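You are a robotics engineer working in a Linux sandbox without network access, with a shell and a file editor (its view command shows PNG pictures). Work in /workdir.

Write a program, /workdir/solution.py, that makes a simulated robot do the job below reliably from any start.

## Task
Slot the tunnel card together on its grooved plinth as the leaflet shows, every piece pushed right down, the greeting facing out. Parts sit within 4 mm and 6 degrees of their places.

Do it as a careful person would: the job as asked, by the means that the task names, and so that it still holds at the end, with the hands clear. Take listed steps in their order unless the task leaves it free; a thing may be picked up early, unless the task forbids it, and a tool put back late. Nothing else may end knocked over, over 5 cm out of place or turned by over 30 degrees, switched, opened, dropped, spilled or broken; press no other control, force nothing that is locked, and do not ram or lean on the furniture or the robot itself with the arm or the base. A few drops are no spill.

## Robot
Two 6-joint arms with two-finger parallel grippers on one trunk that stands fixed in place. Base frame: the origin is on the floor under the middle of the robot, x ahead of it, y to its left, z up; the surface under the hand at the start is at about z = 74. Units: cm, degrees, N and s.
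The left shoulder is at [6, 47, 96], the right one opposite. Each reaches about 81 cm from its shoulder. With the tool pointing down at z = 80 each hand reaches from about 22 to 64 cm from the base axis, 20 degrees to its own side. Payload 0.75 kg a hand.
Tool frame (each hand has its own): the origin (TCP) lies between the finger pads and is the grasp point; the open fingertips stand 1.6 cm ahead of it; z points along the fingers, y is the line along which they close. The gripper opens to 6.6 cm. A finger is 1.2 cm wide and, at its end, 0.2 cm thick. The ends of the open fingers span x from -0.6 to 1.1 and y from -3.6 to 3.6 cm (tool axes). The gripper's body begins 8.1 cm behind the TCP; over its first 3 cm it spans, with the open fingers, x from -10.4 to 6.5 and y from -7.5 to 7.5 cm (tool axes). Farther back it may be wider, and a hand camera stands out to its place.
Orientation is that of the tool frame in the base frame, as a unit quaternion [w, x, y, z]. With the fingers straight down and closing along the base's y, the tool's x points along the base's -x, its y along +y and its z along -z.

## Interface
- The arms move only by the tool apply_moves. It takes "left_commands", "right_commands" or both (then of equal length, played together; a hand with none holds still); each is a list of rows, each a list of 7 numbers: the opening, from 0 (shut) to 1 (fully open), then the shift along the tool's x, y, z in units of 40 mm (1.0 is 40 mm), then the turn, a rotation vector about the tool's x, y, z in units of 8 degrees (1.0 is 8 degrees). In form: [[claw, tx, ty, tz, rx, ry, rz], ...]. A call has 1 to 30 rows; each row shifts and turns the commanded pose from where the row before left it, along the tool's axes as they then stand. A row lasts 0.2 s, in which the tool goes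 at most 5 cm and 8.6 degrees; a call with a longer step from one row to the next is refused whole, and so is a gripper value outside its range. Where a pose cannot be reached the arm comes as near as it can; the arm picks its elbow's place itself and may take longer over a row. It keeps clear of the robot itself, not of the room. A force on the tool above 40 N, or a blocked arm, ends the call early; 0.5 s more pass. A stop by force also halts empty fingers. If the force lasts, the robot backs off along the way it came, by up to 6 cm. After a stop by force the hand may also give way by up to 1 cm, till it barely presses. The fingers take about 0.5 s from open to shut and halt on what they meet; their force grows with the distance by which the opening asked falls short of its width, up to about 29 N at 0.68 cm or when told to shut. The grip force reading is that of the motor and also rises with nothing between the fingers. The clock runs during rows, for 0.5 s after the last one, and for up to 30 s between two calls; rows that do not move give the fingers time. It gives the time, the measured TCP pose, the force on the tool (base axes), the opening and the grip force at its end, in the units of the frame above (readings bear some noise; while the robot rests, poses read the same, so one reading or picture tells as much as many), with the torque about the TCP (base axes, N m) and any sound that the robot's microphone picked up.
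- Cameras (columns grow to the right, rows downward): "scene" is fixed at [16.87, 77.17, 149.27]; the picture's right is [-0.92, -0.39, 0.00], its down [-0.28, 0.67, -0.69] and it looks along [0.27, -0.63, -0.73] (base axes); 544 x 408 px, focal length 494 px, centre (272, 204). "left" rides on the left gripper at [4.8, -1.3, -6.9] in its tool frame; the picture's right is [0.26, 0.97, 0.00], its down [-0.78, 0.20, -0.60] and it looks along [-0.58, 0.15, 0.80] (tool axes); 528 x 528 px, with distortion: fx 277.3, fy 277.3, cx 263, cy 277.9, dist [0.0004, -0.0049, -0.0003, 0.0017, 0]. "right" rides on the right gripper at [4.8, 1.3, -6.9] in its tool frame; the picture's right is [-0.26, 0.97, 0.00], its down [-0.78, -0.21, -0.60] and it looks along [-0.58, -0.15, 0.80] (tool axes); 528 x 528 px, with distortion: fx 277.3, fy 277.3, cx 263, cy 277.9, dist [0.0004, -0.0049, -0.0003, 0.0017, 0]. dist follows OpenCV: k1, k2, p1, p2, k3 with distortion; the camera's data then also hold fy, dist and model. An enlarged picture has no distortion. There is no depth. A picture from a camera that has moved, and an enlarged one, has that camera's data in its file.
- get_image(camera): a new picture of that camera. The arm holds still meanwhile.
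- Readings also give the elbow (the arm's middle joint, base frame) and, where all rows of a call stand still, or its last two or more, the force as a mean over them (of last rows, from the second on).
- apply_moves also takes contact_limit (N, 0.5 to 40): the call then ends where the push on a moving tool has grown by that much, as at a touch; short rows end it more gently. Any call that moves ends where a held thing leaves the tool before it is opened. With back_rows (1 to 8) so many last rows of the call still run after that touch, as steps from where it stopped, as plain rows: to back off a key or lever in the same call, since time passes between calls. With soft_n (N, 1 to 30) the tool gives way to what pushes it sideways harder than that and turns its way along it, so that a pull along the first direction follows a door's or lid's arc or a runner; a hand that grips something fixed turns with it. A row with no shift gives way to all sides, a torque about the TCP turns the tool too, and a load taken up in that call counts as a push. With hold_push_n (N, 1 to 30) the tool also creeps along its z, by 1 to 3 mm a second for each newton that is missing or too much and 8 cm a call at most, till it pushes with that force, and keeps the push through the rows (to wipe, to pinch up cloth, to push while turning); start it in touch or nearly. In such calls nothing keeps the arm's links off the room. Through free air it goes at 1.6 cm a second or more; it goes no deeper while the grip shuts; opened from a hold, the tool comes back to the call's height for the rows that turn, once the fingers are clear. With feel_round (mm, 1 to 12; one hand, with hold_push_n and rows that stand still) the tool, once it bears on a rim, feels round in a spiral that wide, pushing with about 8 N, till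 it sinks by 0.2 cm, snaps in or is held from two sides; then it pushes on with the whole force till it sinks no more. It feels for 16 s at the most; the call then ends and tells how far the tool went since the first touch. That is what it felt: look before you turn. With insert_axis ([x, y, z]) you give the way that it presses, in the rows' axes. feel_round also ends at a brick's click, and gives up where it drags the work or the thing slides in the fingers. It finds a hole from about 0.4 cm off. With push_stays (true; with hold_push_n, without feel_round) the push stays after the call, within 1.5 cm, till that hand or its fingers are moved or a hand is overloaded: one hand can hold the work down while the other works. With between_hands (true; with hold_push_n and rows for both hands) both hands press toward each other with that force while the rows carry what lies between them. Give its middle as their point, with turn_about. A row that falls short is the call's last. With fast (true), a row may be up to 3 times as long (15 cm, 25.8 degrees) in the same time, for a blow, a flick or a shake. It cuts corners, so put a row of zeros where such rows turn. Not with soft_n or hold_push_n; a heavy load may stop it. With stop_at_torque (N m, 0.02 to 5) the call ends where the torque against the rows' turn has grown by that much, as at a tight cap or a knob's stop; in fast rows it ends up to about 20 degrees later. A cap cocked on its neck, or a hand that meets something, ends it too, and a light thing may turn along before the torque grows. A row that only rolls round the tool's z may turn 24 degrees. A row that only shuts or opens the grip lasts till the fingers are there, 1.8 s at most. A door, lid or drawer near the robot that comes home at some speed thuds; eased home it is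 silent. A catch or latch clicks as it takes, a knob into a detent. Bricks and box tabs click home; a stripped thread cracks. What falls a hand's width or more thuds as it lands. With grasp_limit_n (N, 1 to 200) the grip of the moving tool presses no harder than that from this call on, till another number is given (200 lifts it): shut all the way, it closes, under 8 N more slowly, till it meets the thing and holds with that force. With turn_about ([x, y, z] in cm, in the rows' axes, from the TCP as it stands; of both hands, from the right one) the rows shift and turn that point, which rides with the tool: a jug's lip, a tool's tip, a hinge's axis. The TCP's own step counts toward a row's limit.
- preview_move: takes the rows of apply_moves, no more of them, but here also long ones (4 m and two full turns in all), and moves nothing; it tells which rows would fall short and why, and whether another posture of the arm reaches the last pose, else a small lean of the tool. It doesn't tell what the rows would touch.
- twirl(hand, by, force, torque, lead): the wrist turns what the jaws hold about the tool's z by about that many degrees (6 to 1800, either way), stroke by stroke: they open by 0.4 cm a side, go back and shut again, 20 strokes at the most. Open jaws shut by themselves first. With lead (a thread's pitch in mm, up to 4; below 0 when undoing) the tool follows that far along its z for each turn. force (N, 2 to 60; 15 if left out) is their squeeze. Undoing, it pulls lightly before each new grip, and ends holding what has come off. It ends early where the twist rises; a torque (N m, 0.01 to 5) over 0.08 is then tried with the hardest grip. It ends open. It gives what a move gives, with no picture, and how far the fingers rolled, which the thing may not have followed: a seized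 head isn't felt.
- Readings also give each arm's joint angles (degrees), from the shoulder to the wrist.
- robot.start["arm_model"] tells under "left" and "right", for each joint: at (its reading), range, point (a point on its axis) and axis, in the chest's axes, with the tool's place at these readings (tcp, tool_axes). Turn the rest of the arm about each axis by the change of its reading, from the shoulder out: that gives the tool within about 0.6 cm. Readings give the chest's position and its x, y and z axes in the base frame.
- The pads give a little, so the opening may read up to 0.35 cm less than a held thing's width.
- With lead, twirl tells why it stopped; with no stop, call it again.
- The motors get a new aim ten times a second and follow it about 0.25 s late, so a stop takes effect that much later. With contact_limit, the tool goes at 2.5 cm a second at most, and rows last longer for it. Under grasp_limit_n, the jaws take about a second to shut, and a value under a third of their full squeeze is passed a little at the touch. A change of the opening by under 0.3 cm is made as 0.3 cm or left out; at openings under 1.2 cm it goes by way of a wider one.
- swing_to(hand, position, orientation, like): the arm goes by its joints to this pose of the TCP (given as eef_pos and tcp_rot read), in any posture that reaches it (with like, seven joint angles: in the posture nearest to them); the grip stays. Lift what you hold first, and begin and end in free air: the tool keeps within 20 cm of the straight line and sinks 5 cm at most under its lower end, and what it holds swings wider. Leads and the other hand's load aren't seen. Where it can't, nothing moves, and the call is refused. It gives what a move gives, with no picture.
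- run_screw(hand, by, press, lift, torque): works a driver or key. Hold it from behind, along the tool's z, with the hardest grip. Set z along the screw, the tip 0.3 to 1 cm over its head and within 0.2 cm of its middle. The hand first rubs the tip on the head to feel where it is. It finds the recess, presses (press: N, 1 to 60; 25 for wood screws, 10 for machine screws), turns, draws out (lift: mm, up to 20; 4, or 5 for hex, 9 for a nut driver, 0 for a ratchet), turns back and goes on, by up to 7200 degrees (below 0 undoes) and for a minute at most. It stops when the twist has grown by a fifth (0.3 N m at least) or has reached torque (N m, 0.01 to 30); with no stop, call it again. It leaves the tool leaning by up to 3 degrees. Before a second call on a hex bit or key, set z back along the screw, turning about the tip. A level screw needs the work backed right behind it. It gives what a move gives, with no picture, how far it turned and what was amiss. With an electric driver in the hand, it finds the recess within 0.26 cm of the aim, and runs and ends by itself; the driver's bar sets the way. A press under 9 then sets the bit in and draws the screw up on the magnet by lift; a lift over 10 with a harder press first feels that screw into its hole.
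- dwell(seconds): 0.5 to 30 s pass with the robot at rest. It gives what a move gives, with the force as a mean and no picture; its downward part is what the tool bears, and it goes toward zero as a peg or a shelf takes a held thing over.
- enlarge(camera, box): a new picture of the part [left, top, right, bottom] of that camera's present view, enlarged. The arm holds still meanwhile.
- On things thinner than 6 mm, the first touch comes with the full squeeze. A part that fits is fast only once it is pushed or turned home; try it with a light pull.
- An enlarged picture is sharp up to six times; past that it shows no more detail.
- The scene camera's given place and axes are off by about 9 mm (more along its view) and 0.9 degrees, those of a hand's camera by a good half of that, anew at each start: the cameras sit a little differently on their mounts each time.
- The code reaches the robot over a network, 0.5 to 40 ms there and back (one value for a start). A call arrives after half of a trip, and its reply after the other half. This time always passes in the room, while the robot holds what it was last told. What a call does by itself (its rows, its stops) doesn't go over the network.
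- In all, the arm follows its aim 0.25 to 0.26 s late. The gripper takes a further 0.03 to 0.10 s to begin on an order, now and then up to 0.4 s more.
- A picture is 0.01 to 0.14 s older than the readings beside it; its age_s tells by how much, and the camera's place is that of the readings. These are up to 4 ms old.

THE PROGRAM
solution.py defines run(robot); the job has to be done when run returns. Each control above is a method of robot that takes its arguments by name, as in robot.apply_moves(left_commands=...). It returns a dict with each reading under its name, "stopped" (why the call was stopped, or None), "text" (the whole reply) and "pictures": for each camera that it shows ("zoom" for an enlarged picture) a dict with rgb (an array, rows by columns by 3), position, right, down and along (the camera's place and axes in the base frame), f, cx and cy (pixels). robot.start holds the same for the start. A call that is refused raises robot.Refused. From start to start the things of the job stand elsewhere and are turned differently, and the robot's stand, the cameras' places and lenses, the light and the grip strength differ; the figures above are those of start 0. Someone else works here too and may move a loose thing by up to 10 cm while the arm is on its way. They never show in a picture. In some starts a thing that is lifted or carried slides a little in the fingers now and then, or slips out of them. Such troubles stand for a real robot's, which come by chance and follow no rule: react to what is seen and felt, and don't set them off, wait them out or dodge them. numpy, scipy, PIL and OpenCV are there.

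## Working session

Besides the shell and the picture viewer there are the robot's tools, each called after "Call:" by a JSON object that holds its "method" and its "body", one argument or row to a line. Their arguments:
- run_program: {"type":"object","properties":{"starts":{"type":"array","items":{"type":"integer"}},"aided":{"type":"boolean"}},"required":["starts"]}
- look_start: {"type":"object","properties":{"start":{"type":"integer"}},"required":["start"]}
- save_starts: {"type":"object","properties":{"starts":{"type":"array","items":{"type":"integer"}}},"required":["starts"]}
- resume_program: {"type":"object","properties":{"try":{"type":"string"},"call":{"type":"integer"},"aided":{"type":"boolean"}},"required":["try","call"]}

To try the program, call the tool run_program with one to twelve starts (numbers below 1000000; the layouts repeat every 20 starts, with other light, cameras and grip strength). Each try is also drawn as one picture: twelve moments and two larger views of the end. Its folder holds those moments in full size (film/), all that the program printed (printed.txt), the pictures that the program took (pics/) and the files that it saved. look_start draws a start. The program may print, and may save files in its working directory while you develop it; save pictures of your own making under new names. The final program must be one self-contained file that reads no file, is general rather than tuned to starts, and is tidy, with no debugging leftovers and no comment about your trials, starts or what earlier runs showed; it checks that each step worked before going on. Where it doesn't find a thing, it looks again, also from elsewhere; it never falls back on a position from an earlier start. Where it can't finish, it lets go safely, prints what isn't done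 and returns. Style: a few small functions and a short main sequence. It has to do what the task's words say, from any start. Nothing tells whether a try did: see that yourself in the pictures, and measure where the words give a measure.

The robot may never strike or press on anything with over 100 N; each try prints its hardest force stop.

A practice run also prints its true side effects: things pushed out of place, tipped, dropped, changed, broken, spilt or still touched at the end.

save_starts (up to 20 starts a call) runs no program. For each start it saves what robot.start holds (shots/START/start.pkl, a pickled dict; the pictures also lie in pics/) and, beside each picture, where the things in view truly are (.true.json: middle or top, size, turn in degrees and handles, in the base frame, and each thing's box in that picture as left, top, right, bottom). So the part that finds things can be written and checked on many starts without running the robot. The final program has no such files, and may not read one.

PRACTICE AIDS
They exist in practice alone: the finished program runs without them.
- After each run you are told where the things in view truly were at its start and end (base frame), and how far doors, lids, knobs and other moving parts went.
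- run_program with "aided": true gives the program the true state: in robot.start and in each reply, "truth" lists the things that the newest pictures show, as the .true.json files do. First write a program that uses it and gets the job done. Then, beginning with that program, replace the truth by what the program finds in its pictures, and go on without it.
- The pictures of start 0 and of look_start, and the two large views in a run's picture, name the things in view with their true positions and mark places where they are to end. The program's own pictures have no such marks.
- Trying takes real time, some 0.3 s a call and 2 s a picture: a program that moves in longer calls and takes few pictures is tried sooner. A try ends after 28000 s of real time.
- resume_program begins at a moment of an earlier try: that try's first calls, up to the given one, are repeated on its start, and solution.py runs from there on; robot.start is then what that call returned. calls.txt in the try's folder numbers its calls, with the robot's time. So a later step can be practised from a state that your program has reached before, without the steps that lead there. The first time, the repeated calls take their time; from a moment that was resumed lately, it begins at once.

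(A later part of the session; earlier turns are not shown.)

```bash
cd /workdir && sed -n 860,1260p solution.py
```

```text
            cell.plinth, _ = solve_errors(sightings, cell.plinth)
    cell.park(arm)
    return sightings


def calibrate(cell):
    """Measures the errors of both arms from many views of the plinth."""
    for arm in cell.arms:
        arm.errors = np.zeros(18)
        cell.park(arm)
    cell.plinth = search_plinth(cell, cell.arms[0])
    rounds = [sight_plinth(cell, arm) for arm in cell.arms]
    if min(map(len, rounds)) < 9:
        raise Trouble("the plinth was seen too seldom")
    cell.plinth, misses = solve_errors(rounds[0] + rounds[1], cell.plinth)
    if (misses > 6).sum() > 2 or max(abs(arm.errors / ERROR_SPREAD).max() for arm in cell.arms) > 7:
        raise Trouble("the views of the plinth disagree")


# ---------------------------------------------------------------- finding the board and telling the pieces apart

def holder_pattern(scale):
    """Where the board is tan from above, against the rings round the holders."""
    x, y = np.meshgrid(*[(np.arange(2 * h * scale) + 0.5) / scale - h for h in (44, 24)])
    tops, rings = (sum((abs(x - a) < KINDS[cut].foot + 0.72 + more) & (abs(y - b) < 0.92 + more)
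                       for cut, a, b in HOLDERS) for more in (0, 1.5))
    return ((1.4 * tops - 0.4 * rings) / tops.sum()).astype(np.float32)


def match_board(views, middle):
    """The pose of the board, by its holders, near a middle; and how well they match."""
    scale, slack = 4, 16
    near = shift(*middle, BOARD_TOP + HOLDER_HEIGHT) @ turn("z", -90)
    plans = np.log(np.array([view.plan(near, (44 + slack, 24 + slack), scale) for view in views]) + 6)
    red, green, blue = np.nan_to_num(plans).transpose(3, 0, 1, 2)
    tan = ((red - blue > 0.5) & (green - blue > red - green) & (red - green > 0.15)).max(0).astype(np.float32)
    pattern, hits = holder_pattern(scale), []
    for angle in np.arange(-12, 12.1, 0.5):
        spin = cv2.getRotationMatrix2D((44 * scale - 0.5, 24 * scale - 0.5), -angle, 1)
        score = cv2.matchTemplate(tan, cv2.warpAffine(pattern, spin, pattern.shape[::-1]), cv2.TM_CCORR)
        _, value, _, place = cv2.minMaxLoc(score)
        hits.append((value, angle, place))
    _, angle, place = max(hits)
    board = near @ shift(*(np.array(place) / scale - slack), -HOLDER_HEIGHT) @ turn("z", angle)
    holders = Group([(KINDS[cut].holder, shift(x, y)) for cut, x, y in HOLDERS])
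    for spread in (0.6, 0.2):
        cards = [KINDS[cut].body.at(board @ shift(x, y + 0.3) @ UPRIGHT) for cut, x, y in HOLDERS]
        found = fit(views, holders, board, (spread, spread, 0.1, 0.1, 0.1, spread), cards)
        board = level(found.pose, BOARD_TOP)
    return board, found.share


def tints(view, points, blockers):
    """The colours of those points that the view shows, as log ratios of red and blue to green."""
    shown = view.sees(points, blockers)
    red, green, blue = np.log(view.colours(view.pixels(points)[None])[0][shown] + 6).T
    return np.c_[red - green, blue - green]


def name_pieces(views, board):
    """The pieces in the leaflet's order, told apart by cut and colour; none if one is hidden."""
    holders = [board @ shift(x, y) for _, x, y in HOLDERS]
    cards = [KINDS[cut].body.at(T @ UPRIGHT) for (cut, _, _), T in zip(HOLDERS, holders)]
    ground = apply(board, patch((0, 0, 0), *(BOARD_HALF - 1.5), 20))
    greys = [np.median(tints(view, ground, cards), axis=0) for view in views]
    costs = []
    for (cut, _, _), T, card in zip(HOLDERS, holders, cards):
        face, others = apply(T @ UPRIGHT, KINDS[cut].face), [c for c in cards if c is not card]
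        seen = np.vstack([tints(view, face, others) - grey for view, grey in zip(views, greys)
                          if apply(inv(T), view.camera[:3, 3])[1] < -5] or [np.zeros((0, 2))])
        if len(seen) < len(face) / 3:
            return []
        costs.append([norm(seen.mean(0) - colour) ** 2 + 99 * (cut != c) for c, colour, _ in PIECES.values()])
    _, order = linear_sum_assignment(np.transpose(costs))
    return [Piece(name, shift(*HOLDERS[k][1:])) for name, k in zip(PIECES, order)]


def survey(cell):
    """Finds the board, and the first time the pieces on it, with more views as long as something is missing."""
    views, (x, y) = [], (cell.plinth if cell.board is None else cell.board)[:2, 3]
    for bearing, elevation in ((0, 52), (25, 60), (-25, 50), (0, 42)):
        for arm in cell.arms:
            cell.watch(arm, patch((x, y - 25 * arm.sign, PLINTH_TOP + 2), 14, 16), bearing * arm.sign, elevation, 38)
            views.append(arm.look())
            cell.park(arm)
        board, match = match_board(views, (x, y))
        pieces = (cell.pieces or name_pieces(views, board)) if match > 0.35 else []
        if pieces:
            cell.board, cell.pieces = board, pieces
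            for piece in pieces:
                piece.holder = board @ piece.berth
                piece.pose = piece.holder @ UPRIGHT
            return
    raise Trouble("the board with its pieces was not found")


# ---------------------------------------------------------------- pushing the plinth round to face the robot

GYRATION, PUSH_HEIGHT = 10.6, PLINTH_TOP - 1.0


def list_pushes():
    """Pushes with a fingertip, as complex numbers in the plinth's frame: place, normal, force and length."""
    return np.array([(1j ** quarter * complex(across * Plinth.half[quarter % 2], -Plinth.half[1 - quarter % 2]),
                      1j ** (quarter + 1), 1j ** (quarter + 1) * np.exp(1j * slant), length)
                     for quarter, across, slant, length in itertools.product(
                         range(4), (-0.8, -0.4, 0, 0.4, 0.8), (-0.3, 0, 0.3), (0.8, 1.7, 3.2, 5.5))]).T


def pushed(place, facing, pushes, share=1.0):
    """Where a share of each push takes a plinth that slides on its corners."""
    point, _, force, length = pushes
    angle = (point.conj() * force).imag / GYRATION ** 2 * length.real * share
    return place + facing * force * length * share * np.exp(0.5j * angle), facing * np.exp(1j * angle)


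def astray(place, goal):
    """How far a place on the board is from the goal; nearer to the robot counts for less."""
    off = place - goal
    return np.hypot(off.real, np.maximum(off.imag, -0.5 * off.imag))


def rank_pushes(cell, goal):
    """The pushes that bring the plinth toward the goal, best first.
    Each is judged with the best one after it, of those that have not been turned down."""
    on_board, pushes = inv(cell.board) @ cell.plinth, list_pushes()
    posts = np.array([complex(x + k * KINDS[cut].foot, y) for cut, x, y in HOLDERS for k in (-1, -0.5, 0, 0.5, 1)])
    posts = posts[abs(posts.real) < 20]

    def cost(place, facing):
        finger = place + facing * (pushes[0] - pushes[1])
        total = 9 * np.clip(2.3 - abs(finger[..., None] - posts).min(-1), 0, None)
        for share in (0.5, 1.0):
            there, turned = pushed(place, facing, pushes, share)
            seen = (posts - there[..., None]) / turned[..., None]
            gap = np.maximum(abs(seen.real) - Plinth.half[0], abs(seen.imag) - Plinth.half[1]).min(-1)
            total = total + 3 * np.clip(1.5 - gap, 0, None) + 3 * np.clip(abs(there.imag + 1) - 6.5, 0, None)
        return total, abs(np.angle(turned, deg=True)) / 4 + 0.7 * astray(there, goal), there, turned

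    start = np.array(complex(*on_board[:2, 3])), np.exp(1j * np.radians(heading(on_board)))
    risk, rest, places, facings = cost(*start)
    later = np.add(*cost(places[:, None], facings[:, None])[:2])
    for _ in pushes.T:
        best = np.argmin(risk + 0.25 * rest + np.minimum(later.min(1) + 0.5, rest))
        yield pushes[:, best]
        risk[best] = later[:, best] = np.inf


def push_poses(cell, push, tilt, bearing):
    """The tool's way for a push, with the hand leaning by tilt toward bearing; and the plinth's poses."""
    tool = turn("z", bearing + 180) @ turn("y", -tilt) @ DOWN @ shift(z=-TIP)
    tips = np.vstack([np.linspace(f.corners[:4], f.corners[4:8], 12).reshape(-1, 3) for f in Arm.fingers(tool, 0)])
    tips = tips[tips[:, 2] < PLINTH_TOP - PUSH_HEIGHT]
    way, plinths = [], []
    for share, gap in ((0, 1.0), (0, 0), (0.25, 0), (0.5, 0), (0.75, 0), (1, 0), (1, 0.8)):
        place, facing = pushed(0, 1, push, share)
        plinths.append(cell.plinth @ shift(place.real, place.imag) @ turn("z", np.angle(facing, deg=True)))
        normal = plinths[-1][:3, :3] @ (push[1].real, push[1].imag, 0)
        point = apply(plinths[-1], (push[0].real, push[0].imag, 0)) - normal * (gap + (tips @ normal).max())
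        if tool[:3, 2] @ normal < -0.25:
            return None
        way.append(shift(*point[:2], PUSH_HEIGHT) @ tool)
    return way, plinths


def plan_push(cell, goal):
    """The best push that an arm can make with room to spare: the arm and its way."""
    standing = np.vstack([NO_POINTS, *(apply(piece.seat, piece.kind.skin) for piece in cell.placed())])
    fixed = cell.fixtures(["plinth", *(piece.name for piece in cell.placed())])
    arms = sorted((arm for arm in cell.arms if not arm.load), key=lambda arm: arm.sign * cell.plinth[1, 3])
    for push in rank_pushes(cell, goal):
        for tilt, bearing in itertools.product((15, 30, 45, 55), range(60, 301, 30)):
            way, plinths = push_poses(cell, push, tilt, bearing) or ([], [])
            for arm in arms if way else []:
                poses = [shift(z=5) @ way[0], *way, shift(z=5) @ way[-1]]
                if all(arm.slack(q := arm.joints_for(T)) > 4
                       and cell.rooms(arm, q, np.vstack([fixed, apply(P, standing)]), opening=0).min() > 0.8
                       for T, P in zip(poses, [plinths[0], *plinths, plinths[-1]])):
                    return arm, poses, plinths[-1]
    raise Trouble("the plinth cannot be pushed")


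def track_plinth(view, shape, guess, blockers=()):
    """Fits the plinth to a view, from a guess that is off by a centimetre or two."""
    rough = fit([view], shape, guess, (0.9, 0.9, 0.15, 0.3, 0.3, 5), blockers)
    return fit([view], shape, rough.pose, (0.2, 0.2, 0.15, 0.3, 0.3, 1), blockers)


def refind_plinth(cell, view, shape):
    """Searches a view for the plinth, all round the place where it was."""
    if not cell.placed():
        return detect_plinth(view, cell.plinth[:3, 3], 14, shape, (0.5, 0.5, 0.15, 0.3, 0.3, 2))
    steps = np.arange(-10, 11, 2.5)
    return max((track_plinth(view, shape, cell.plinth @ shift(x, y) @ turn("z", angle))
                for x, y, angle in itertools.product(steps, steps, (0, -16, 16))), key=lambda f: f.share + f.least)


def locate_plinth(cell, arm):
    """Measures the plinth's pose; searches for it if it is not where it was."""
    shape = Plinth(cell.placed())
    for bearing, elevation in ((15, 62), (-15, 50), (45, 70), (0, 40)):
        cell.watch(arm, patch(cell.plinth[:3, 3], 10, 10), bearing * arm.sign, elevation, 30)
        found = track_plinth(arm.look(apply(cell.plinth, shape.body.corners), 3.0), shape, cell.plinth)
        if found.least < SURE:
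            found = refind_plinth(cell, arm.look(), shape)
        if found.least > SURE:
            cell.plinth = level(found.pose, PLINTH_TOP)
            return
    if cell.placed():
        raise Trouble("the plinth is lost from sight")
    cell.plinth = search_plinth(cell, arm)


def push_plinth(cell, goal):
    arm, poses, expected = plan_push(cell, goal)
    cell.park(cell.other(arm))
    cell.travel(arm, arm.joints_for(poses[0]), 0)
    arm.move(poses[1])
    arm.settle(poses[1], poses[2], tolerance=0.3)
    arm.move(*poses[2:], step=0.8)
    cell.plinth = expected
    locate_plinth(cell, arm)


def arrange(cell):
    """Finds the plinth and the board, and pushes the plinth to the board's front, between the arms,
    till it faces the robot. The leeway is wide with pieces on the plinth, and it grows with each push."""
    locate_plinth(cell, next(arm for arm in cell.arms if not arm.load))
    survey(cell)
    goal = complex(np.clip(cell.board[1, 3], -2, 3.5), np.clip(33.5 - cell.board[0, 3], -5.5, -2))
    for pushes in range(12 if cell.placed() else 45):
        on_board, leeway = inv(cell.board) @ cell.plinth, (2.3 if cell.placed() else 0.9) + pushes / 25
        if abs(heading(on_board)) < 4 * leeway and astray(complex(*on_board[:2, 3]), goal) < 1.5 * leeway:
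            return survey(cell) if pushes else None
        push_plinth(cell, goal)
    if not cell.placed():
        raise Trouble("the plinth would not face the robot")


# ---------------------------------------------------------------- choosing how to hold a piece

PICK_OPENING, RETAKE_OPENING, RELEASE_OPENING = 1.6, 1.1, 0.75
APPROACH, HOVER, LEAST_ROOM = 3.0, 5.0, 0.15


@dataclass(eq=False)
class Grasp:
    arm: Arm
    tool: np.ndarray          # the tool's pose in the piece's frame
    cost: float
    seat: np.ndarray = None   # for putting down: the seat,
    side: int = 0             # the toe that goes first,
    short: float = 0.0        # and how far above its seat it has to be let go


def held(arm):
    return Grasp(arm, inv(arm.hold), 0.0)


def tool_on(x, y, tilt, camera):
    """The pose of a hand whose fingertips are at x, y on a card and that tilts to the right from above it."""
    axes = np.array([(camera, 0, 0), (0, 0, camera), (0, -1, 0)], float).T
    return shift(x, y) @ turn("z", -tilt) @ pose(axes) @ shift(z=-TIP)


def grasps(cell, piece):
    """The ways to hold a piece by its top: either arm, either side of it, the camera to either side."""
    for (rank, (x, y, tilt)), side, camera in itertools.product(enumerate(piece.kind.grips), (1, -1), (1, -1)):
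        for arm in cell.arms:
            yield Grasp(arm, tool_on(side * x, y, side * tilt, camera), 0.04 * rank + 0.1 * (camera != side))


def rim_grasps(cell, piece, spacing):
    """The ways to hold a piece anywhere round its rim."""
    rim, outline = piece.kind.rim, np.float32(piece.kind.rim[:, :2])
    for (x, y, _, along_x, along_y, *_), slant in itertools.product(rim[::round(spacing / piece.kind.spacing)], (0, -40, 40)):
        inward = complex(along_x, along_y) * 1j * np.exp(1j * np.radians(slant))
        tip = complex(x, y) + 1.35 * inward / np.cos(np.radians(slant))
        if all(cv2.pointPolygonTest(outline, (p.real, p.imag), True) > 0.4 for p in (tip, tip - 0.7 * inward)):
            for camera, arm in itertools.product((1, -1), cell.arms):
                yield Grasp(arm, tool_on(tip.real, tip.imag, -np.angle(inward * 1j, deg=True), camera), abs(slant) / 200)


def strain(cell, arm, poses, points, opening):
    """How tight these poses are, for the joints and for room; infinite if they cannot be taken."""
    joints = [arm.joints_for(T) for T in poses]
    slack = min(map(arm.slack, joints))
    if slack < 2:
        return np.inf
    room = min(cell.rooms(arm, q, points, opening=opening, laden=False).min() for q in joints)
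    return np.inf if room < LEAST_ROOM else max(0, 0.7 - room) + max(0, 10 - slack) / 20


def takings(cell, piece):
    """The grasps with which a piece can be taken from where it stands."""
    points = cell.fixtures([piece.name])
    for grasp in grasps(cell, piece):
        T = piece.pose @ grasp.tool
        grasp.cost += strain(cell, grasp.arm, [T, T @ shift(z=-APPROACH), shift(z=3) @ T], points, RELEASE_OPENING)
        if grasp.cost < np.inf:
            yield grasp


def puttings(cell, piece, choice):
    """The ways in which a piece can be seated with these grasps."""
    points = cell.fixtures([piece.name])
    for grasp, seat, side in itertools.product(choice, piece.seats, (1, -1) if piece.kind.lean else (0,)):
        x, y, _ = apply(grasp.tool, (0, 0, TIP))
        lever = abs(side * piece.kind.toe - x)
        if lever > 5 or (piece.kind.foot < 1 and lever > 1.2) or y < piece.depth or grasp.tool[1, 2] > -0.2:
            continue
        for short in (0,) if side else (0, 0.6):
            last = shift(y=short) @ grasp.tool
            poses = [last, last @ shift(z=-APPROACH), *(piece.tipped(side, y) @ grasp.tool for y in (-0.5, 1.5, HOVER))]
            cost = strain(cell, grasp.arm, [cell.plinth @ seat @ T for T in poses], points, RELEASE_OPENING)
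            if cost < np.inf:
                yield Grasp(grasp.arm, grasp.tool, grasp.cost + cost + short + 0.03 * lever, seat, side, short)


def airy_places(*grips):
    """Poses in the air, square to the robot, at which the hands of these grasps come from above, each from its side."""
    for facing, tilt in itertools.product((-90, 90), range(0, 360, 15)):
        T = turn("z", facing) @ UPRIGHT @ turn("z", tilt)
        aslant = sum(norm((T @ grasp.tool)[:3, 2] - (0, 0.7 * grasp.arm.sign, -0.7)) for grasp in grips)
        pinch = np.mean([(T @ grasp.tool)[:3, 3] for grasp in grips], axis=0)
        if aslant < 0.8 * len(grips):
            for rank, place in enumerate(itertools.product((32, 27, 37), (0, 8, -8), (101, 96, 106))):
                yield aslant + rank / 50, shift(*(place - pinch)) @ T


def meeting(cell, *grips):
    """A pose in the air at which a piece can be held with all these grasps at once, or None."""
    fixtures, best = cell.fixtures(), (0.3, None)
    for _, T in sorted(airy_places(*grips), key=lambda option: option[0]):
        if min(grasp.arm.slack(grasp.arm.joints_for(T @ grasp.tool)) for grasp in grips) < 4:
            continue
        cost = 0
        for one in grips:
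            others = [body.cloud() for other in grips if other is not one
                      for body in other.arm.bodies(other.arm.joints_for(T @ other.tool), PICK_OPENING, False)]
            cost += strain(cell, one.arm, [T @ one.tool, T @ one.tool @ shift(z=-APPROACH)],
                           np.vstack([fixtures, *others]), PICK_OPENING)
        if cost == 0:
            return T
        best = min(best, (cost, T), key=lambda option: option[0])
    return best[1]


def hands_apart(one, other):
    if one.arm is other.arm or one.tool[:3, 2] @ other.tool[:3, 2] > 0.8:
        return False
    hands = [grasp.arm.hand(grasp.tool, PICK_OPENING) for grasp in (one, other)]
    return all(body.distance(np.vstack([part.cloud() for part in b])) > 0.6 for a, b in (hands, hands[::-1]) for body in a)


def chains(cell, piece, takes):
    """Rows of grasps from one that takes a piece to one that seats it; the simplest come first."""
    def by_cost(options):
        return sorted(options, key=lambda chain: sum(grasp.cost for grasp in chain))

    direct = by_cost([put] for put in puttings(cell, piece, takes))
    yield from (chain for chain in direct if chain[0].cost < 1.5)
    puts = list(puttings(cell, piece, grasps(cell, piece)))
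    yield from by_cost(itertools.product(takes, puts))
    yield from direct
    yield from by_cost(itertools.product(takes, rim_grasps(cell, piece, 2.5), puts))


def plan(cell, piece):
    """The grasps by which a piece gets into its seat, and the places at which it changes hands."""
    bearer = cell.bearer(piece)
    takes = [held(bearer)] if bearer else list(takings(cell, piece))
    apart = functools.cache(hands_apart)
    meet = functools.cache(functools.partial(meeting, cell))
    for chain in chains(cell, piece, takes):
        pairs = list(zip(chain, chain[1:]))
        if all(apart(*pair) for pair in pairs) and all(meet(*pair) is not None for pair in pairs):
            return chain, [meet(*pair) for pair in pairs]
    raise Trouble(f"no way to seat the {piece.name}")


# ---------------------------------------------------------------- taking a piece

HOLD_SPREADS = [(0.1, 0.05, 0.1, 0.7, 0.7, 0.7), (0.25, 0.25, 0.15, 2, 1, 2), (0.7, 0.7, 0.15, 1, 1, 7)]


def rim(shape, T):
    return apply(T, shape.rim[::2, :3])


def locate_piece(cell, arm, piece):
    """Measures how a piece stands in its holder."""
    blockers = cell.blockers(arm, [piece.name, piece.name + " holder"])
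    for bearing, elevation in ((20, 50), (-20, 55), (45, 40)):
        outline = np.vstack([rim(piece.kind, piece.pose), rim(piece.kind.holder, piece.holder)])
        cell.watch(arm, outline, bearing * arm.sign, elevation, 20 + piece.kind.height / 2, blockers)
        view = arm.look(outline, 2.0)
        holder = fit([view], piece.kind.holder, piece.holder, (0.4, 0.4, 0.05, 0.3, 0.3, 0.6), blockers)
        found = fit([view], piece.kind, holder.pose @ UPRIGHT, (0.25, 0.05, 0.08, 2.5, 0.5, 0.2),
                    [*blockers, piece.kind.holder.body.at(holder.pose)])
        if holder.share > 0.5 and found.share > 0.4:
```

```bash
cd /workdir && sed -n 1260,1640p solution.py
```

```text
        if holder.share > 0.5 and found.share > 0.4:
            piece.holder, piece.pose = level(holder.pose, holder.pose[2, 3]), found.pose
            return
    raise Trouble(f"the {piece.name} is not in its holder")


def close_on(cell, grasp, piece, T):
    """Shuts a hand on a piece that has the pose T."""
    arm, opening = grasp.arm, RETAKE_OPENING if piece.state == "standing" else PICK_OPENING
    cell.travel(arm, arm.joints_for(T @ grasp.tool @ shift(z=-APPROACH)), opening)
    arm.move(T @ grasp.tool @ shift(z=-0.3), step=0.8)
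    arm.settle(T @ grasp.tool, T @ grasp.tool @ shift(z=1))
    arm.grip(0)
    if not arm.gripping:
        let_go(arm, opening)
        raise Trouble(f"the fingers missed the {piece.name}")
    x, y, _, _, _, angle = untwist(inv(T) @ arm.tool @ inv(grasp.tool))
    arm.load, arm.hold, piece.state = piece, inv(shift(x, y) @ turn("z", angle) @ grasp.tool), "held"


def let_go(arm, opening):
    arm.load = arm.hold = None
    arm.grip(opening)
    arm.move(arm.tool @ shift(z=-APPROACH - 1), step=1.0)


def pick(cell, grasp, piece):
    close_on(cell, grasp, piece, piece.pose)
    grasp.arm.move(piece.pose @ shift(y=piece.depth + 1.5) @ grasp.tool, step=0.5)


def fit_hold(arm, view, blockers=()):
    """Measures how the piece lies in the fingers, from the arm's own picture and a view by the other."""
    piece, views = arm.load, [arm.look(), view]
    pinch = shift(*apply(inv(arm.hold), (0, 0, TIP)))
    shape, guess = Group([(piece.kind, inv(pinch))]), arm.carried @ pinch
    views[0].blockers += blockers
    found = nearest_fit(views, shape, guess, HOLD_SPREADS)
    if found.share < 0.52:
        swung = (fit(views, shape, guess @ turn("z", angle), HOLD_SPREADS[-1]) for angle in range(-108, 109, 12))
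        found = fit(views, shape, max(found, *swung, key=lambda f: f.share).pose, HOLD_SPREADS[1])
    if found.share < 0.42:
        raise Trouble(f"the {piece.name} is not seen in the fingers")
    arm.hold = inv(arm.tool) @ found.pose @ inv(pinch)


def check_grip(arm):
    arm.play([arm.aim], rest=1)
    if not arm.gripping:
        raise Trouble(f"the {arm.load.name} is not in the fingers")


def show(cell, arm):
    """Holds the piece up for the other camera and measures how it lies in the fingers."""
    piece, watcher, place = arm.load, cell.other(arm), meeting(cell, held(arm))
    if place is None:
        raise Trouble(f"no place to hold the {piece.name} up")
    cell.park(watcher)
    cell.travel(arm, arm.joints_for(place @ inv(arm.hold)), 0)
    blockers = cell.blockers(watcher)
    cell.watch(watcher, rim(piece.kind, arm.carried), 20 * watcher.sign, 25, 26, blockers)
    check_grip(arm)
    view = watcher.look(rim(piece.kind, arm.carried), 4.0)
    view.blockers += blockers
    fit_hold(arm, view, cell.blockers(arm))


def hand_over(cell, grasp, place):
    giver = cell.other(grasp.arm)
    cell.travel(giver, giver.joints_for(place @ inv(giver.hold)), 0)
    check_grip(giver)
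    close_on(cell, grasp, giver.load, giver.carried)
    let_go(giver, PICK_OPENING)


# ---------------------------------------------------------------- seating a piece

SEATED, TRAIL = np.array([0.28, 0.3, 0.33]), 0.55
STAND_SPREADS = [(0.1, 0.3, 0.05, 1.5, 0.3, 1.5), (0.3, 0.8, 0.15, 3, 1, 4)]


def watch_seat(cell, watcher, piece, coming=()):
    outline = np.vstack([rim(piece.kind, cell.plinth @ piece.seat @ shift(y=1.5)), rim(BARE_PLINTH, cell.plinth)])
    bearing = heading(cell.plinth) + 90 + watcher.sign * (10 if piece.kind.lean else 50)
    cell.watch(watcher, outline, bearing, 35, 30, coming=coming)


def seat_view(cell, watcher, piece, T, margin=1.0):
    """The watcher's picture of the plinth and of a piece that has about the pose T. It measures the plinth anew."""
    view = watcher.look(np.vstack([rim(piece.kind, T), rim(BARE_PLINTH, cell.plinth)]), margin)
    view.blockers += cell.blockers(watcher, ["plinth", piece.name])
    shape, card = Plinth(cell.placed()), [piece.kind.body.at(T)]
    found = fit([view], shape, cell.plinth, (0.4, 0.4, 0.1, 0.2, 0.2, 1.5), card)
    if found.least < 0.5:
        found = max(found, track_plinth(view, shape, cell.plinth, card), key=lambda f: f.share + f.least)
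    if found.least < 0.25 or found.share + found.least < 0.8:
        raise Trouble("the plinth is not where it was")
    cell.plinth = level(found.pose, found.pose[2, 3])
    view.blockers.append(BARE_PLINTH.body.at(cell.plinth))
    return view


def measure(cell, arm, margin=1.0):
    """Measures with both cameras how the piece lies in the fingers; gives its pose in its seat's frame."""
    check_grip(arm)
    fit_hold(arm, seat_view(cell, cell.other(arm), arm.load, arm.carried, margin), cell.blockers(arm))
    return inv(cell.plinth @ arm.load.seat) @ arm.carried


def feet(piece, T):
    """Where a piece's two lower corners are from their places, for its pose T in its seat's frame."""
    corners = np.array([(-piece.kind.foot, 0, 0), (piece.kind.foot, 0, 0)])
    return apply(T, corners) - corners


def bring(cell, put):
    """Sets the other camera to watch the seat and brings the piece over it. It is looked at before it comes down."""
    arm, watcher, piece = put.arm, cell.other(put.arm), put.arm.load

    def over(height):
        return cell.plinth @ piece.seat @ piece.tipped(put.side, height) @ inv(arm.hold)

    watch_seat(cell, watcher, piece, [body for T in (over(HOVER), over(1.2), cell.plinth @ piece.seat @ inv(arm.hold))
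                                      for body in arm.bodies(arm.joints_for(T), 0, False)])
    seat_view(cell, watcher, piece, arm.carried)
    cell.travel(arm, arm.joints_for(over(HOVER)), 0)
    measure(cell, arm, 2.5)
    if norm(untwist(put.tool @ arm.hold)[3:]) > 12 and not any(
            way.seat is put.seat and way.side == put.side for way in puttings(cell, piece, [held(arm)])):
        raise Trouble(f"the {piece.name} has turned in the fingers")
    arm.move(over(HOVER), over(1.2), step=0.8)
    measure(cell, arm)


class Toe:
    """The end of a held piece's lower edge by which it finds its groove.
    lead is by how much the command is to lie beside the place of the toe, in the seat's frame."""

    def __init__(self, cell, put, press):
        self.arm, self.piece, self.side, self.press = put.arm, put.arm.load, put.side, press
        self.seat, self.point = cell.plinth @ self.piece.seat, np.array([put.side * self.piece.kind.toe, 0, 0])
        self.inward = -0.14 * put.side
        self.lead = np.array([self.inward, 0, 0])

    def tool(self, lift=0.0, aside=0.0, share=1.0):
        tipped = self.piece.tipped(self.side, lift - self.press, share)
        return self.seat @ shift(*self.lead) @ shift(aside) @ tipped @ inv(self.arm.hold)

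    def place_for(self, T):
        """Where the tool's pose T has it, from the groove's mouth: along it, above it and in front of it."""
        return apply(inv(self.seat) @ T @ self.arm.hold, self.point) - self.point - (0, self.piece.depth, 0)

    @property
    def place(self):
        return self.place_for(self.arm.tool)

    def set_down(self, T):
        self.arm.settle(shift(z=self.press + 0.3) @ T, T, apply(self.arm.hold, self.point))
        self.arm.move(T, step=0.2)


def sweep(toe):
    """Draws a tall piece's toe forward by rolling the wrist alone, which keeps its push even, till it drops.
    The card gives in the fingers, so that the toe comes to the groove when the hand is TRAIL past it."""
    def rolled(ahead):
        return toe.tool() @ turn("z", (ahead - TRAIL) / lever)

    lever, heights = apply(inv(toe.arm.hold) @ turn("z", 1) @ toe.arm.hold, toe.point)[2], []
    toe.lead[1:] = -toe.press - toe.place_for(rolled(-0.3))[1], TRAIL
    toe.set_down(rolled(-0.3))
    for ahead in np.arange(-0.2, 2.4, 0.1):
        heights.append(toe.place[1])
        toe.press += np.clip(heights[-1] - 0.13, 0, 0.05) + 0.005
        toe.arm.move(rolled(ahead - 0.05), rolled(ahead))
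        if toe.place[1] < (np.mean(heights[-3:]) - 0.085 if ahead > 0.05 else -0.2):
            toe.lead[1:] = 0, 0.15
            return True
        if toe.place[2] > 1.25:
            break
    return False


def rub(toe):
    """Works a low piece's toe forward, rubbing it to and fro against friction, till it drops."""
    toe.lead[2], drop = -0.3, -0.2
    toe.set_down(toe.tool())
    while toe.place[1] > drop:
        along, height, ahead = toe.place
        if ahead > 0.6 or toe.lead[2] > 1.3:
            return False
        drop = max(min(height, 0.03) - 0.1, -0.2) if ahead > -0.25 else -0.2
        toe.press += np.clip(height, 0, 0.08) + 0.02
        toe.lead += (0.4 * (toe.inward - along), 0, 0.1)
        toe.arm.move(toe.tool(aside=0.3), toe.tool(aside=-0.3), toe.tool(), step=0.15)
    toe.lead[2] -= 0.1
    return True


def slot_in(cell, put, press):
    """Sets the piece on one toe behind its groove and brings it forward till the toe drops in. Then it is
    laid level, with the toe against the groove's end, and pushed down. Tells whether it went in."""
    arm, piece, toe = put.arm, put.arm.load, Toe(cell, put, press)
    if not (sweep if piece.kind.height > 8 else rub)(toe):
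        return False
    toe.press, toe.lead[0] = max(toe.press, 0.3), toe.lead[0] - 0.7 * toe.inward
    for share, sink in ((1, 0.1), (0.75, 0.25), (0.5, 0.35), (0.25, 0.35), (0, 0.4)):
        arm.move(toe.tool(-sink, share=share), step=0.2)
        toe.lead += 0.4 * ((0.1 * put.side, 0, 0) - toe.place) * (1, 0, 1)
    if feet(piece, measure(cell, arm))[:, 1].max() > piece.depth - 0.2:
        return False
    arm.move(cell.plinth @ piece.seat @ shift(toe.lead[0], -0.4, toe.lead[2]) @ inv(arm.hold), step=0.2)
    return True


def find_groove(cell, put):
    for press in (0.19, 0.28, 0.14, 0.38):
        if slot_in(cell, put, press):
            return
        put.arm.move(shift(z=1.5) @ put.arm.tool, step=0.4)
        measure(cell, put.arm)
    raise Trouble(f"the {put.arm.load.name} does not find its groove")


def lower(arm, seat, depth, end):
    """Lowers the held piece straight into a seat of some depth, down to the height end.
    Where it catches, it is circled a little and kept from being pushed aside."""
    def tool(height, radius=0.0, angle=0.0):
        return seat @ shift(*lead) @ shift(radius * np.cos(angle), height, radius * np.sin(angle)) @ inv(arm.hold)

    lead = np.zeros(3)
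    arm.settle(tool(depth + 0.2), tool(0))
    for height in np.linspace(depth - 0.4, end, 5):
        arm.move(tool(height), step=0.15)
        for radius in (0.25, 0.45, 0.6):
            place = (inv(seat) @ arm.carried)[:3, 3]
            if place[1] < max(height, 0) + 0.25:
                break
            lead = np.clip(lead - place * (0.6, 0, 0.4), -0.8, 0.8)
            arm.move(*(tool(height, radius, angle) for angle in np.arange(0, 7, 0.8)), tool(height), step=0.12)


def lock_frames(cell, put):
    """Lowers a strip into the frames' notches, sets the frames upright by it and pushes it down."""
    arm, piece, lead = put.arm, put.arm.load, 0.0
    lower(arm, cell.plinth @ piece.seat, piece.depth, put.short or -0.2)
    if feet(piece, measure(cell, arm))[:, 1].max() > put.short + 0.5:
        raise Trouble(f"the {piece.name} does not go down")
    for _ in range(6):
        arm.move(cell.plinth @ piece.seat @ shift(lead, put.short or -0.15) @ inv(arm.hold), step=0.06)
        off = (inv(cell.plinth @ piece.seat) @ arm.carried)[0, 3]
        if abs(off) < 0.1:
            break
        lead -= 0.7 * off


def inspect(cell, watcher, piece):
    """Measures a piece that stands at its seat; it counts as seated if it is right down in its place."""
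    view = seat_view(cell, watcher, piece, cell.plinth @ piece.seat)
    found = nearest_fit([view], piece.kind, cell.plinth @ piece.seat, STAND_SPREADS)
    if found.share < 0.35:
        raise Trouble(f"the {piece.name} is not seen in its place")
    piece.pose = found.pose
    if np.all(abs(feet(piece, inv(cell.plinth @ piece.seat) @ found.pose)) < SEATED):
        piece.state = "seated"


def put_in(cell, piece):
    """Takes a piece from where it is, stands it in its seat and inspects it."""
    chain, places = plan(cell, piece)
    if piece.state != "held":
        cell.park(cell.other(chain[0].arm))
        if piece.state == "waiting":
            locate_piece(cell, chain[0].arm, piece)
        pick(cell, chain[0], piece)
    if places:
        show(cell, chain[0].arm)
        chain, places = plan(cell, piece)
    for grasp, place in zip(chain[1:], places):
        hand_over(cell, grasp, place)
    put, piece.seat = chain[-1], chain[-1].seat
    bring(cell, put)
    (find_groove if piece.kind.lean else lock_frames)(cell, put)
    piece.state = "standing"
    let_go(put.arm, RELEASE_OPENING)
    inspect(cell, cell.other(put.arm), piece)


def seat(cell, piece):
    """Seats a piece. One that already stands at its seat gets a second look first."""
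    if piece.state == "standing":
        watcher = cell.arms[int(cell.rng.normal(piece.seat[0, 3], 2) > 0)]
        watch_seat(cell, watcher, piece)
        inspect(cell, watcher, piece)
        cell.park(watcher)
    if piece.state != "seated":
        put_in(cell, piece)
    if piece.state != "seated":
        raise Trouble(f"the {piece.name} is not right down in its place")


# ---------------------------------------------------------------- the job

def clear_hand(cell, arm):
    """Lifts a hand out of the work and parks it."""
    if arm.load and not arm.gripping:
        at_seat = norm((inv(cell.plinth @ arm.load.seat) @ arm.carried)[:3, 3]) < arm.load.depth + 1
        arm.load.state = "standing" if at_seat else "waiting"
        let_go(arm, RELEASE_OPENING)
    above = shift(z=3.5) @ arm.tool
    if arm.tool[2, 3] < PLINTH_TOP + 14 and arm.slack(arm.joints_for(above)) > 0:
        arm.move(above, step=0.6)
    cell.park(arm)


def clear_hands(cell):
    first, second = cell.last_moved, cell.other(cell.last_moved)
    try:
        clear_hand(cell, first)
    finally:
        clear_hand(cell, second)


def persist(cell, step, *arguments):
    """Does a step. If it fails, things are looked for anew, from other places, and it is tried again."""
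    for attempt in range(6):
        cell.variation = cell.rng.normal(0, (15, 5, 1.5)) if attempt else np.zeros(3)
        try:
            if attempt:
                clear_hands(cell)
            if attempt and step is seat:
                arrange(cell)
            return step(cell, *arguments)
        except (Trouble, cell.robot.Refused) as trouble:
            print(f"Setback: {trouble}.")
    raise Trouble("too many setbacks")


def put_back(cell, arm):
    """Stands the held piece in an empty holder."""
    piece, points = arm.load, cell.fixtures()
    for other in (piece, *cell.pieces):
        T = other.holder @ UPRIGHT
        if (other.state != "waiting" and other.kind.foot >= piece.kind.foot
                and strain(cell, arm, [T @ shift(y=y) @ inv(arm.hold) for y in (0, 3)], points, 0) < np.inf):
            cell.travel(arm, arm.joints_for(T @ shift(y=3) @ inv(arm.hold)), 0)
            lower(arm, T, HOLDER_HEIGHT, 0)
            piece.state, piece.pose = "waiting", T
            return let_go(arm, RELEASE_OPENING)


def withdraw(cell):
    clear_hands(cell)
    for arm in cell.arms:
        if arm.load:
            put_back(cell, arm)
            cell.park(arm)


def run(robot):
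    cell = Cell(robot)
    try:
        persist(cell, calibrate)
        persist(cell, arrange)
        for piece in cell.pieces:
            persist(cell, seat, piece)
        for strip in (piece for piece in cell.pieces if piece.groove is None):
            strip.state = "standing"
            persist(cell, seat, strip)
    except Trouble:
        seated = [piece.name for piece in cell.pieces if piece.state == "seated"]
        print("Not done:", ", ".join(name for name in PIECES if name not in seated))
    try:
        persist(cell, withdraw)
    except Trouble:
        print("Not done: taking the hands away")
```

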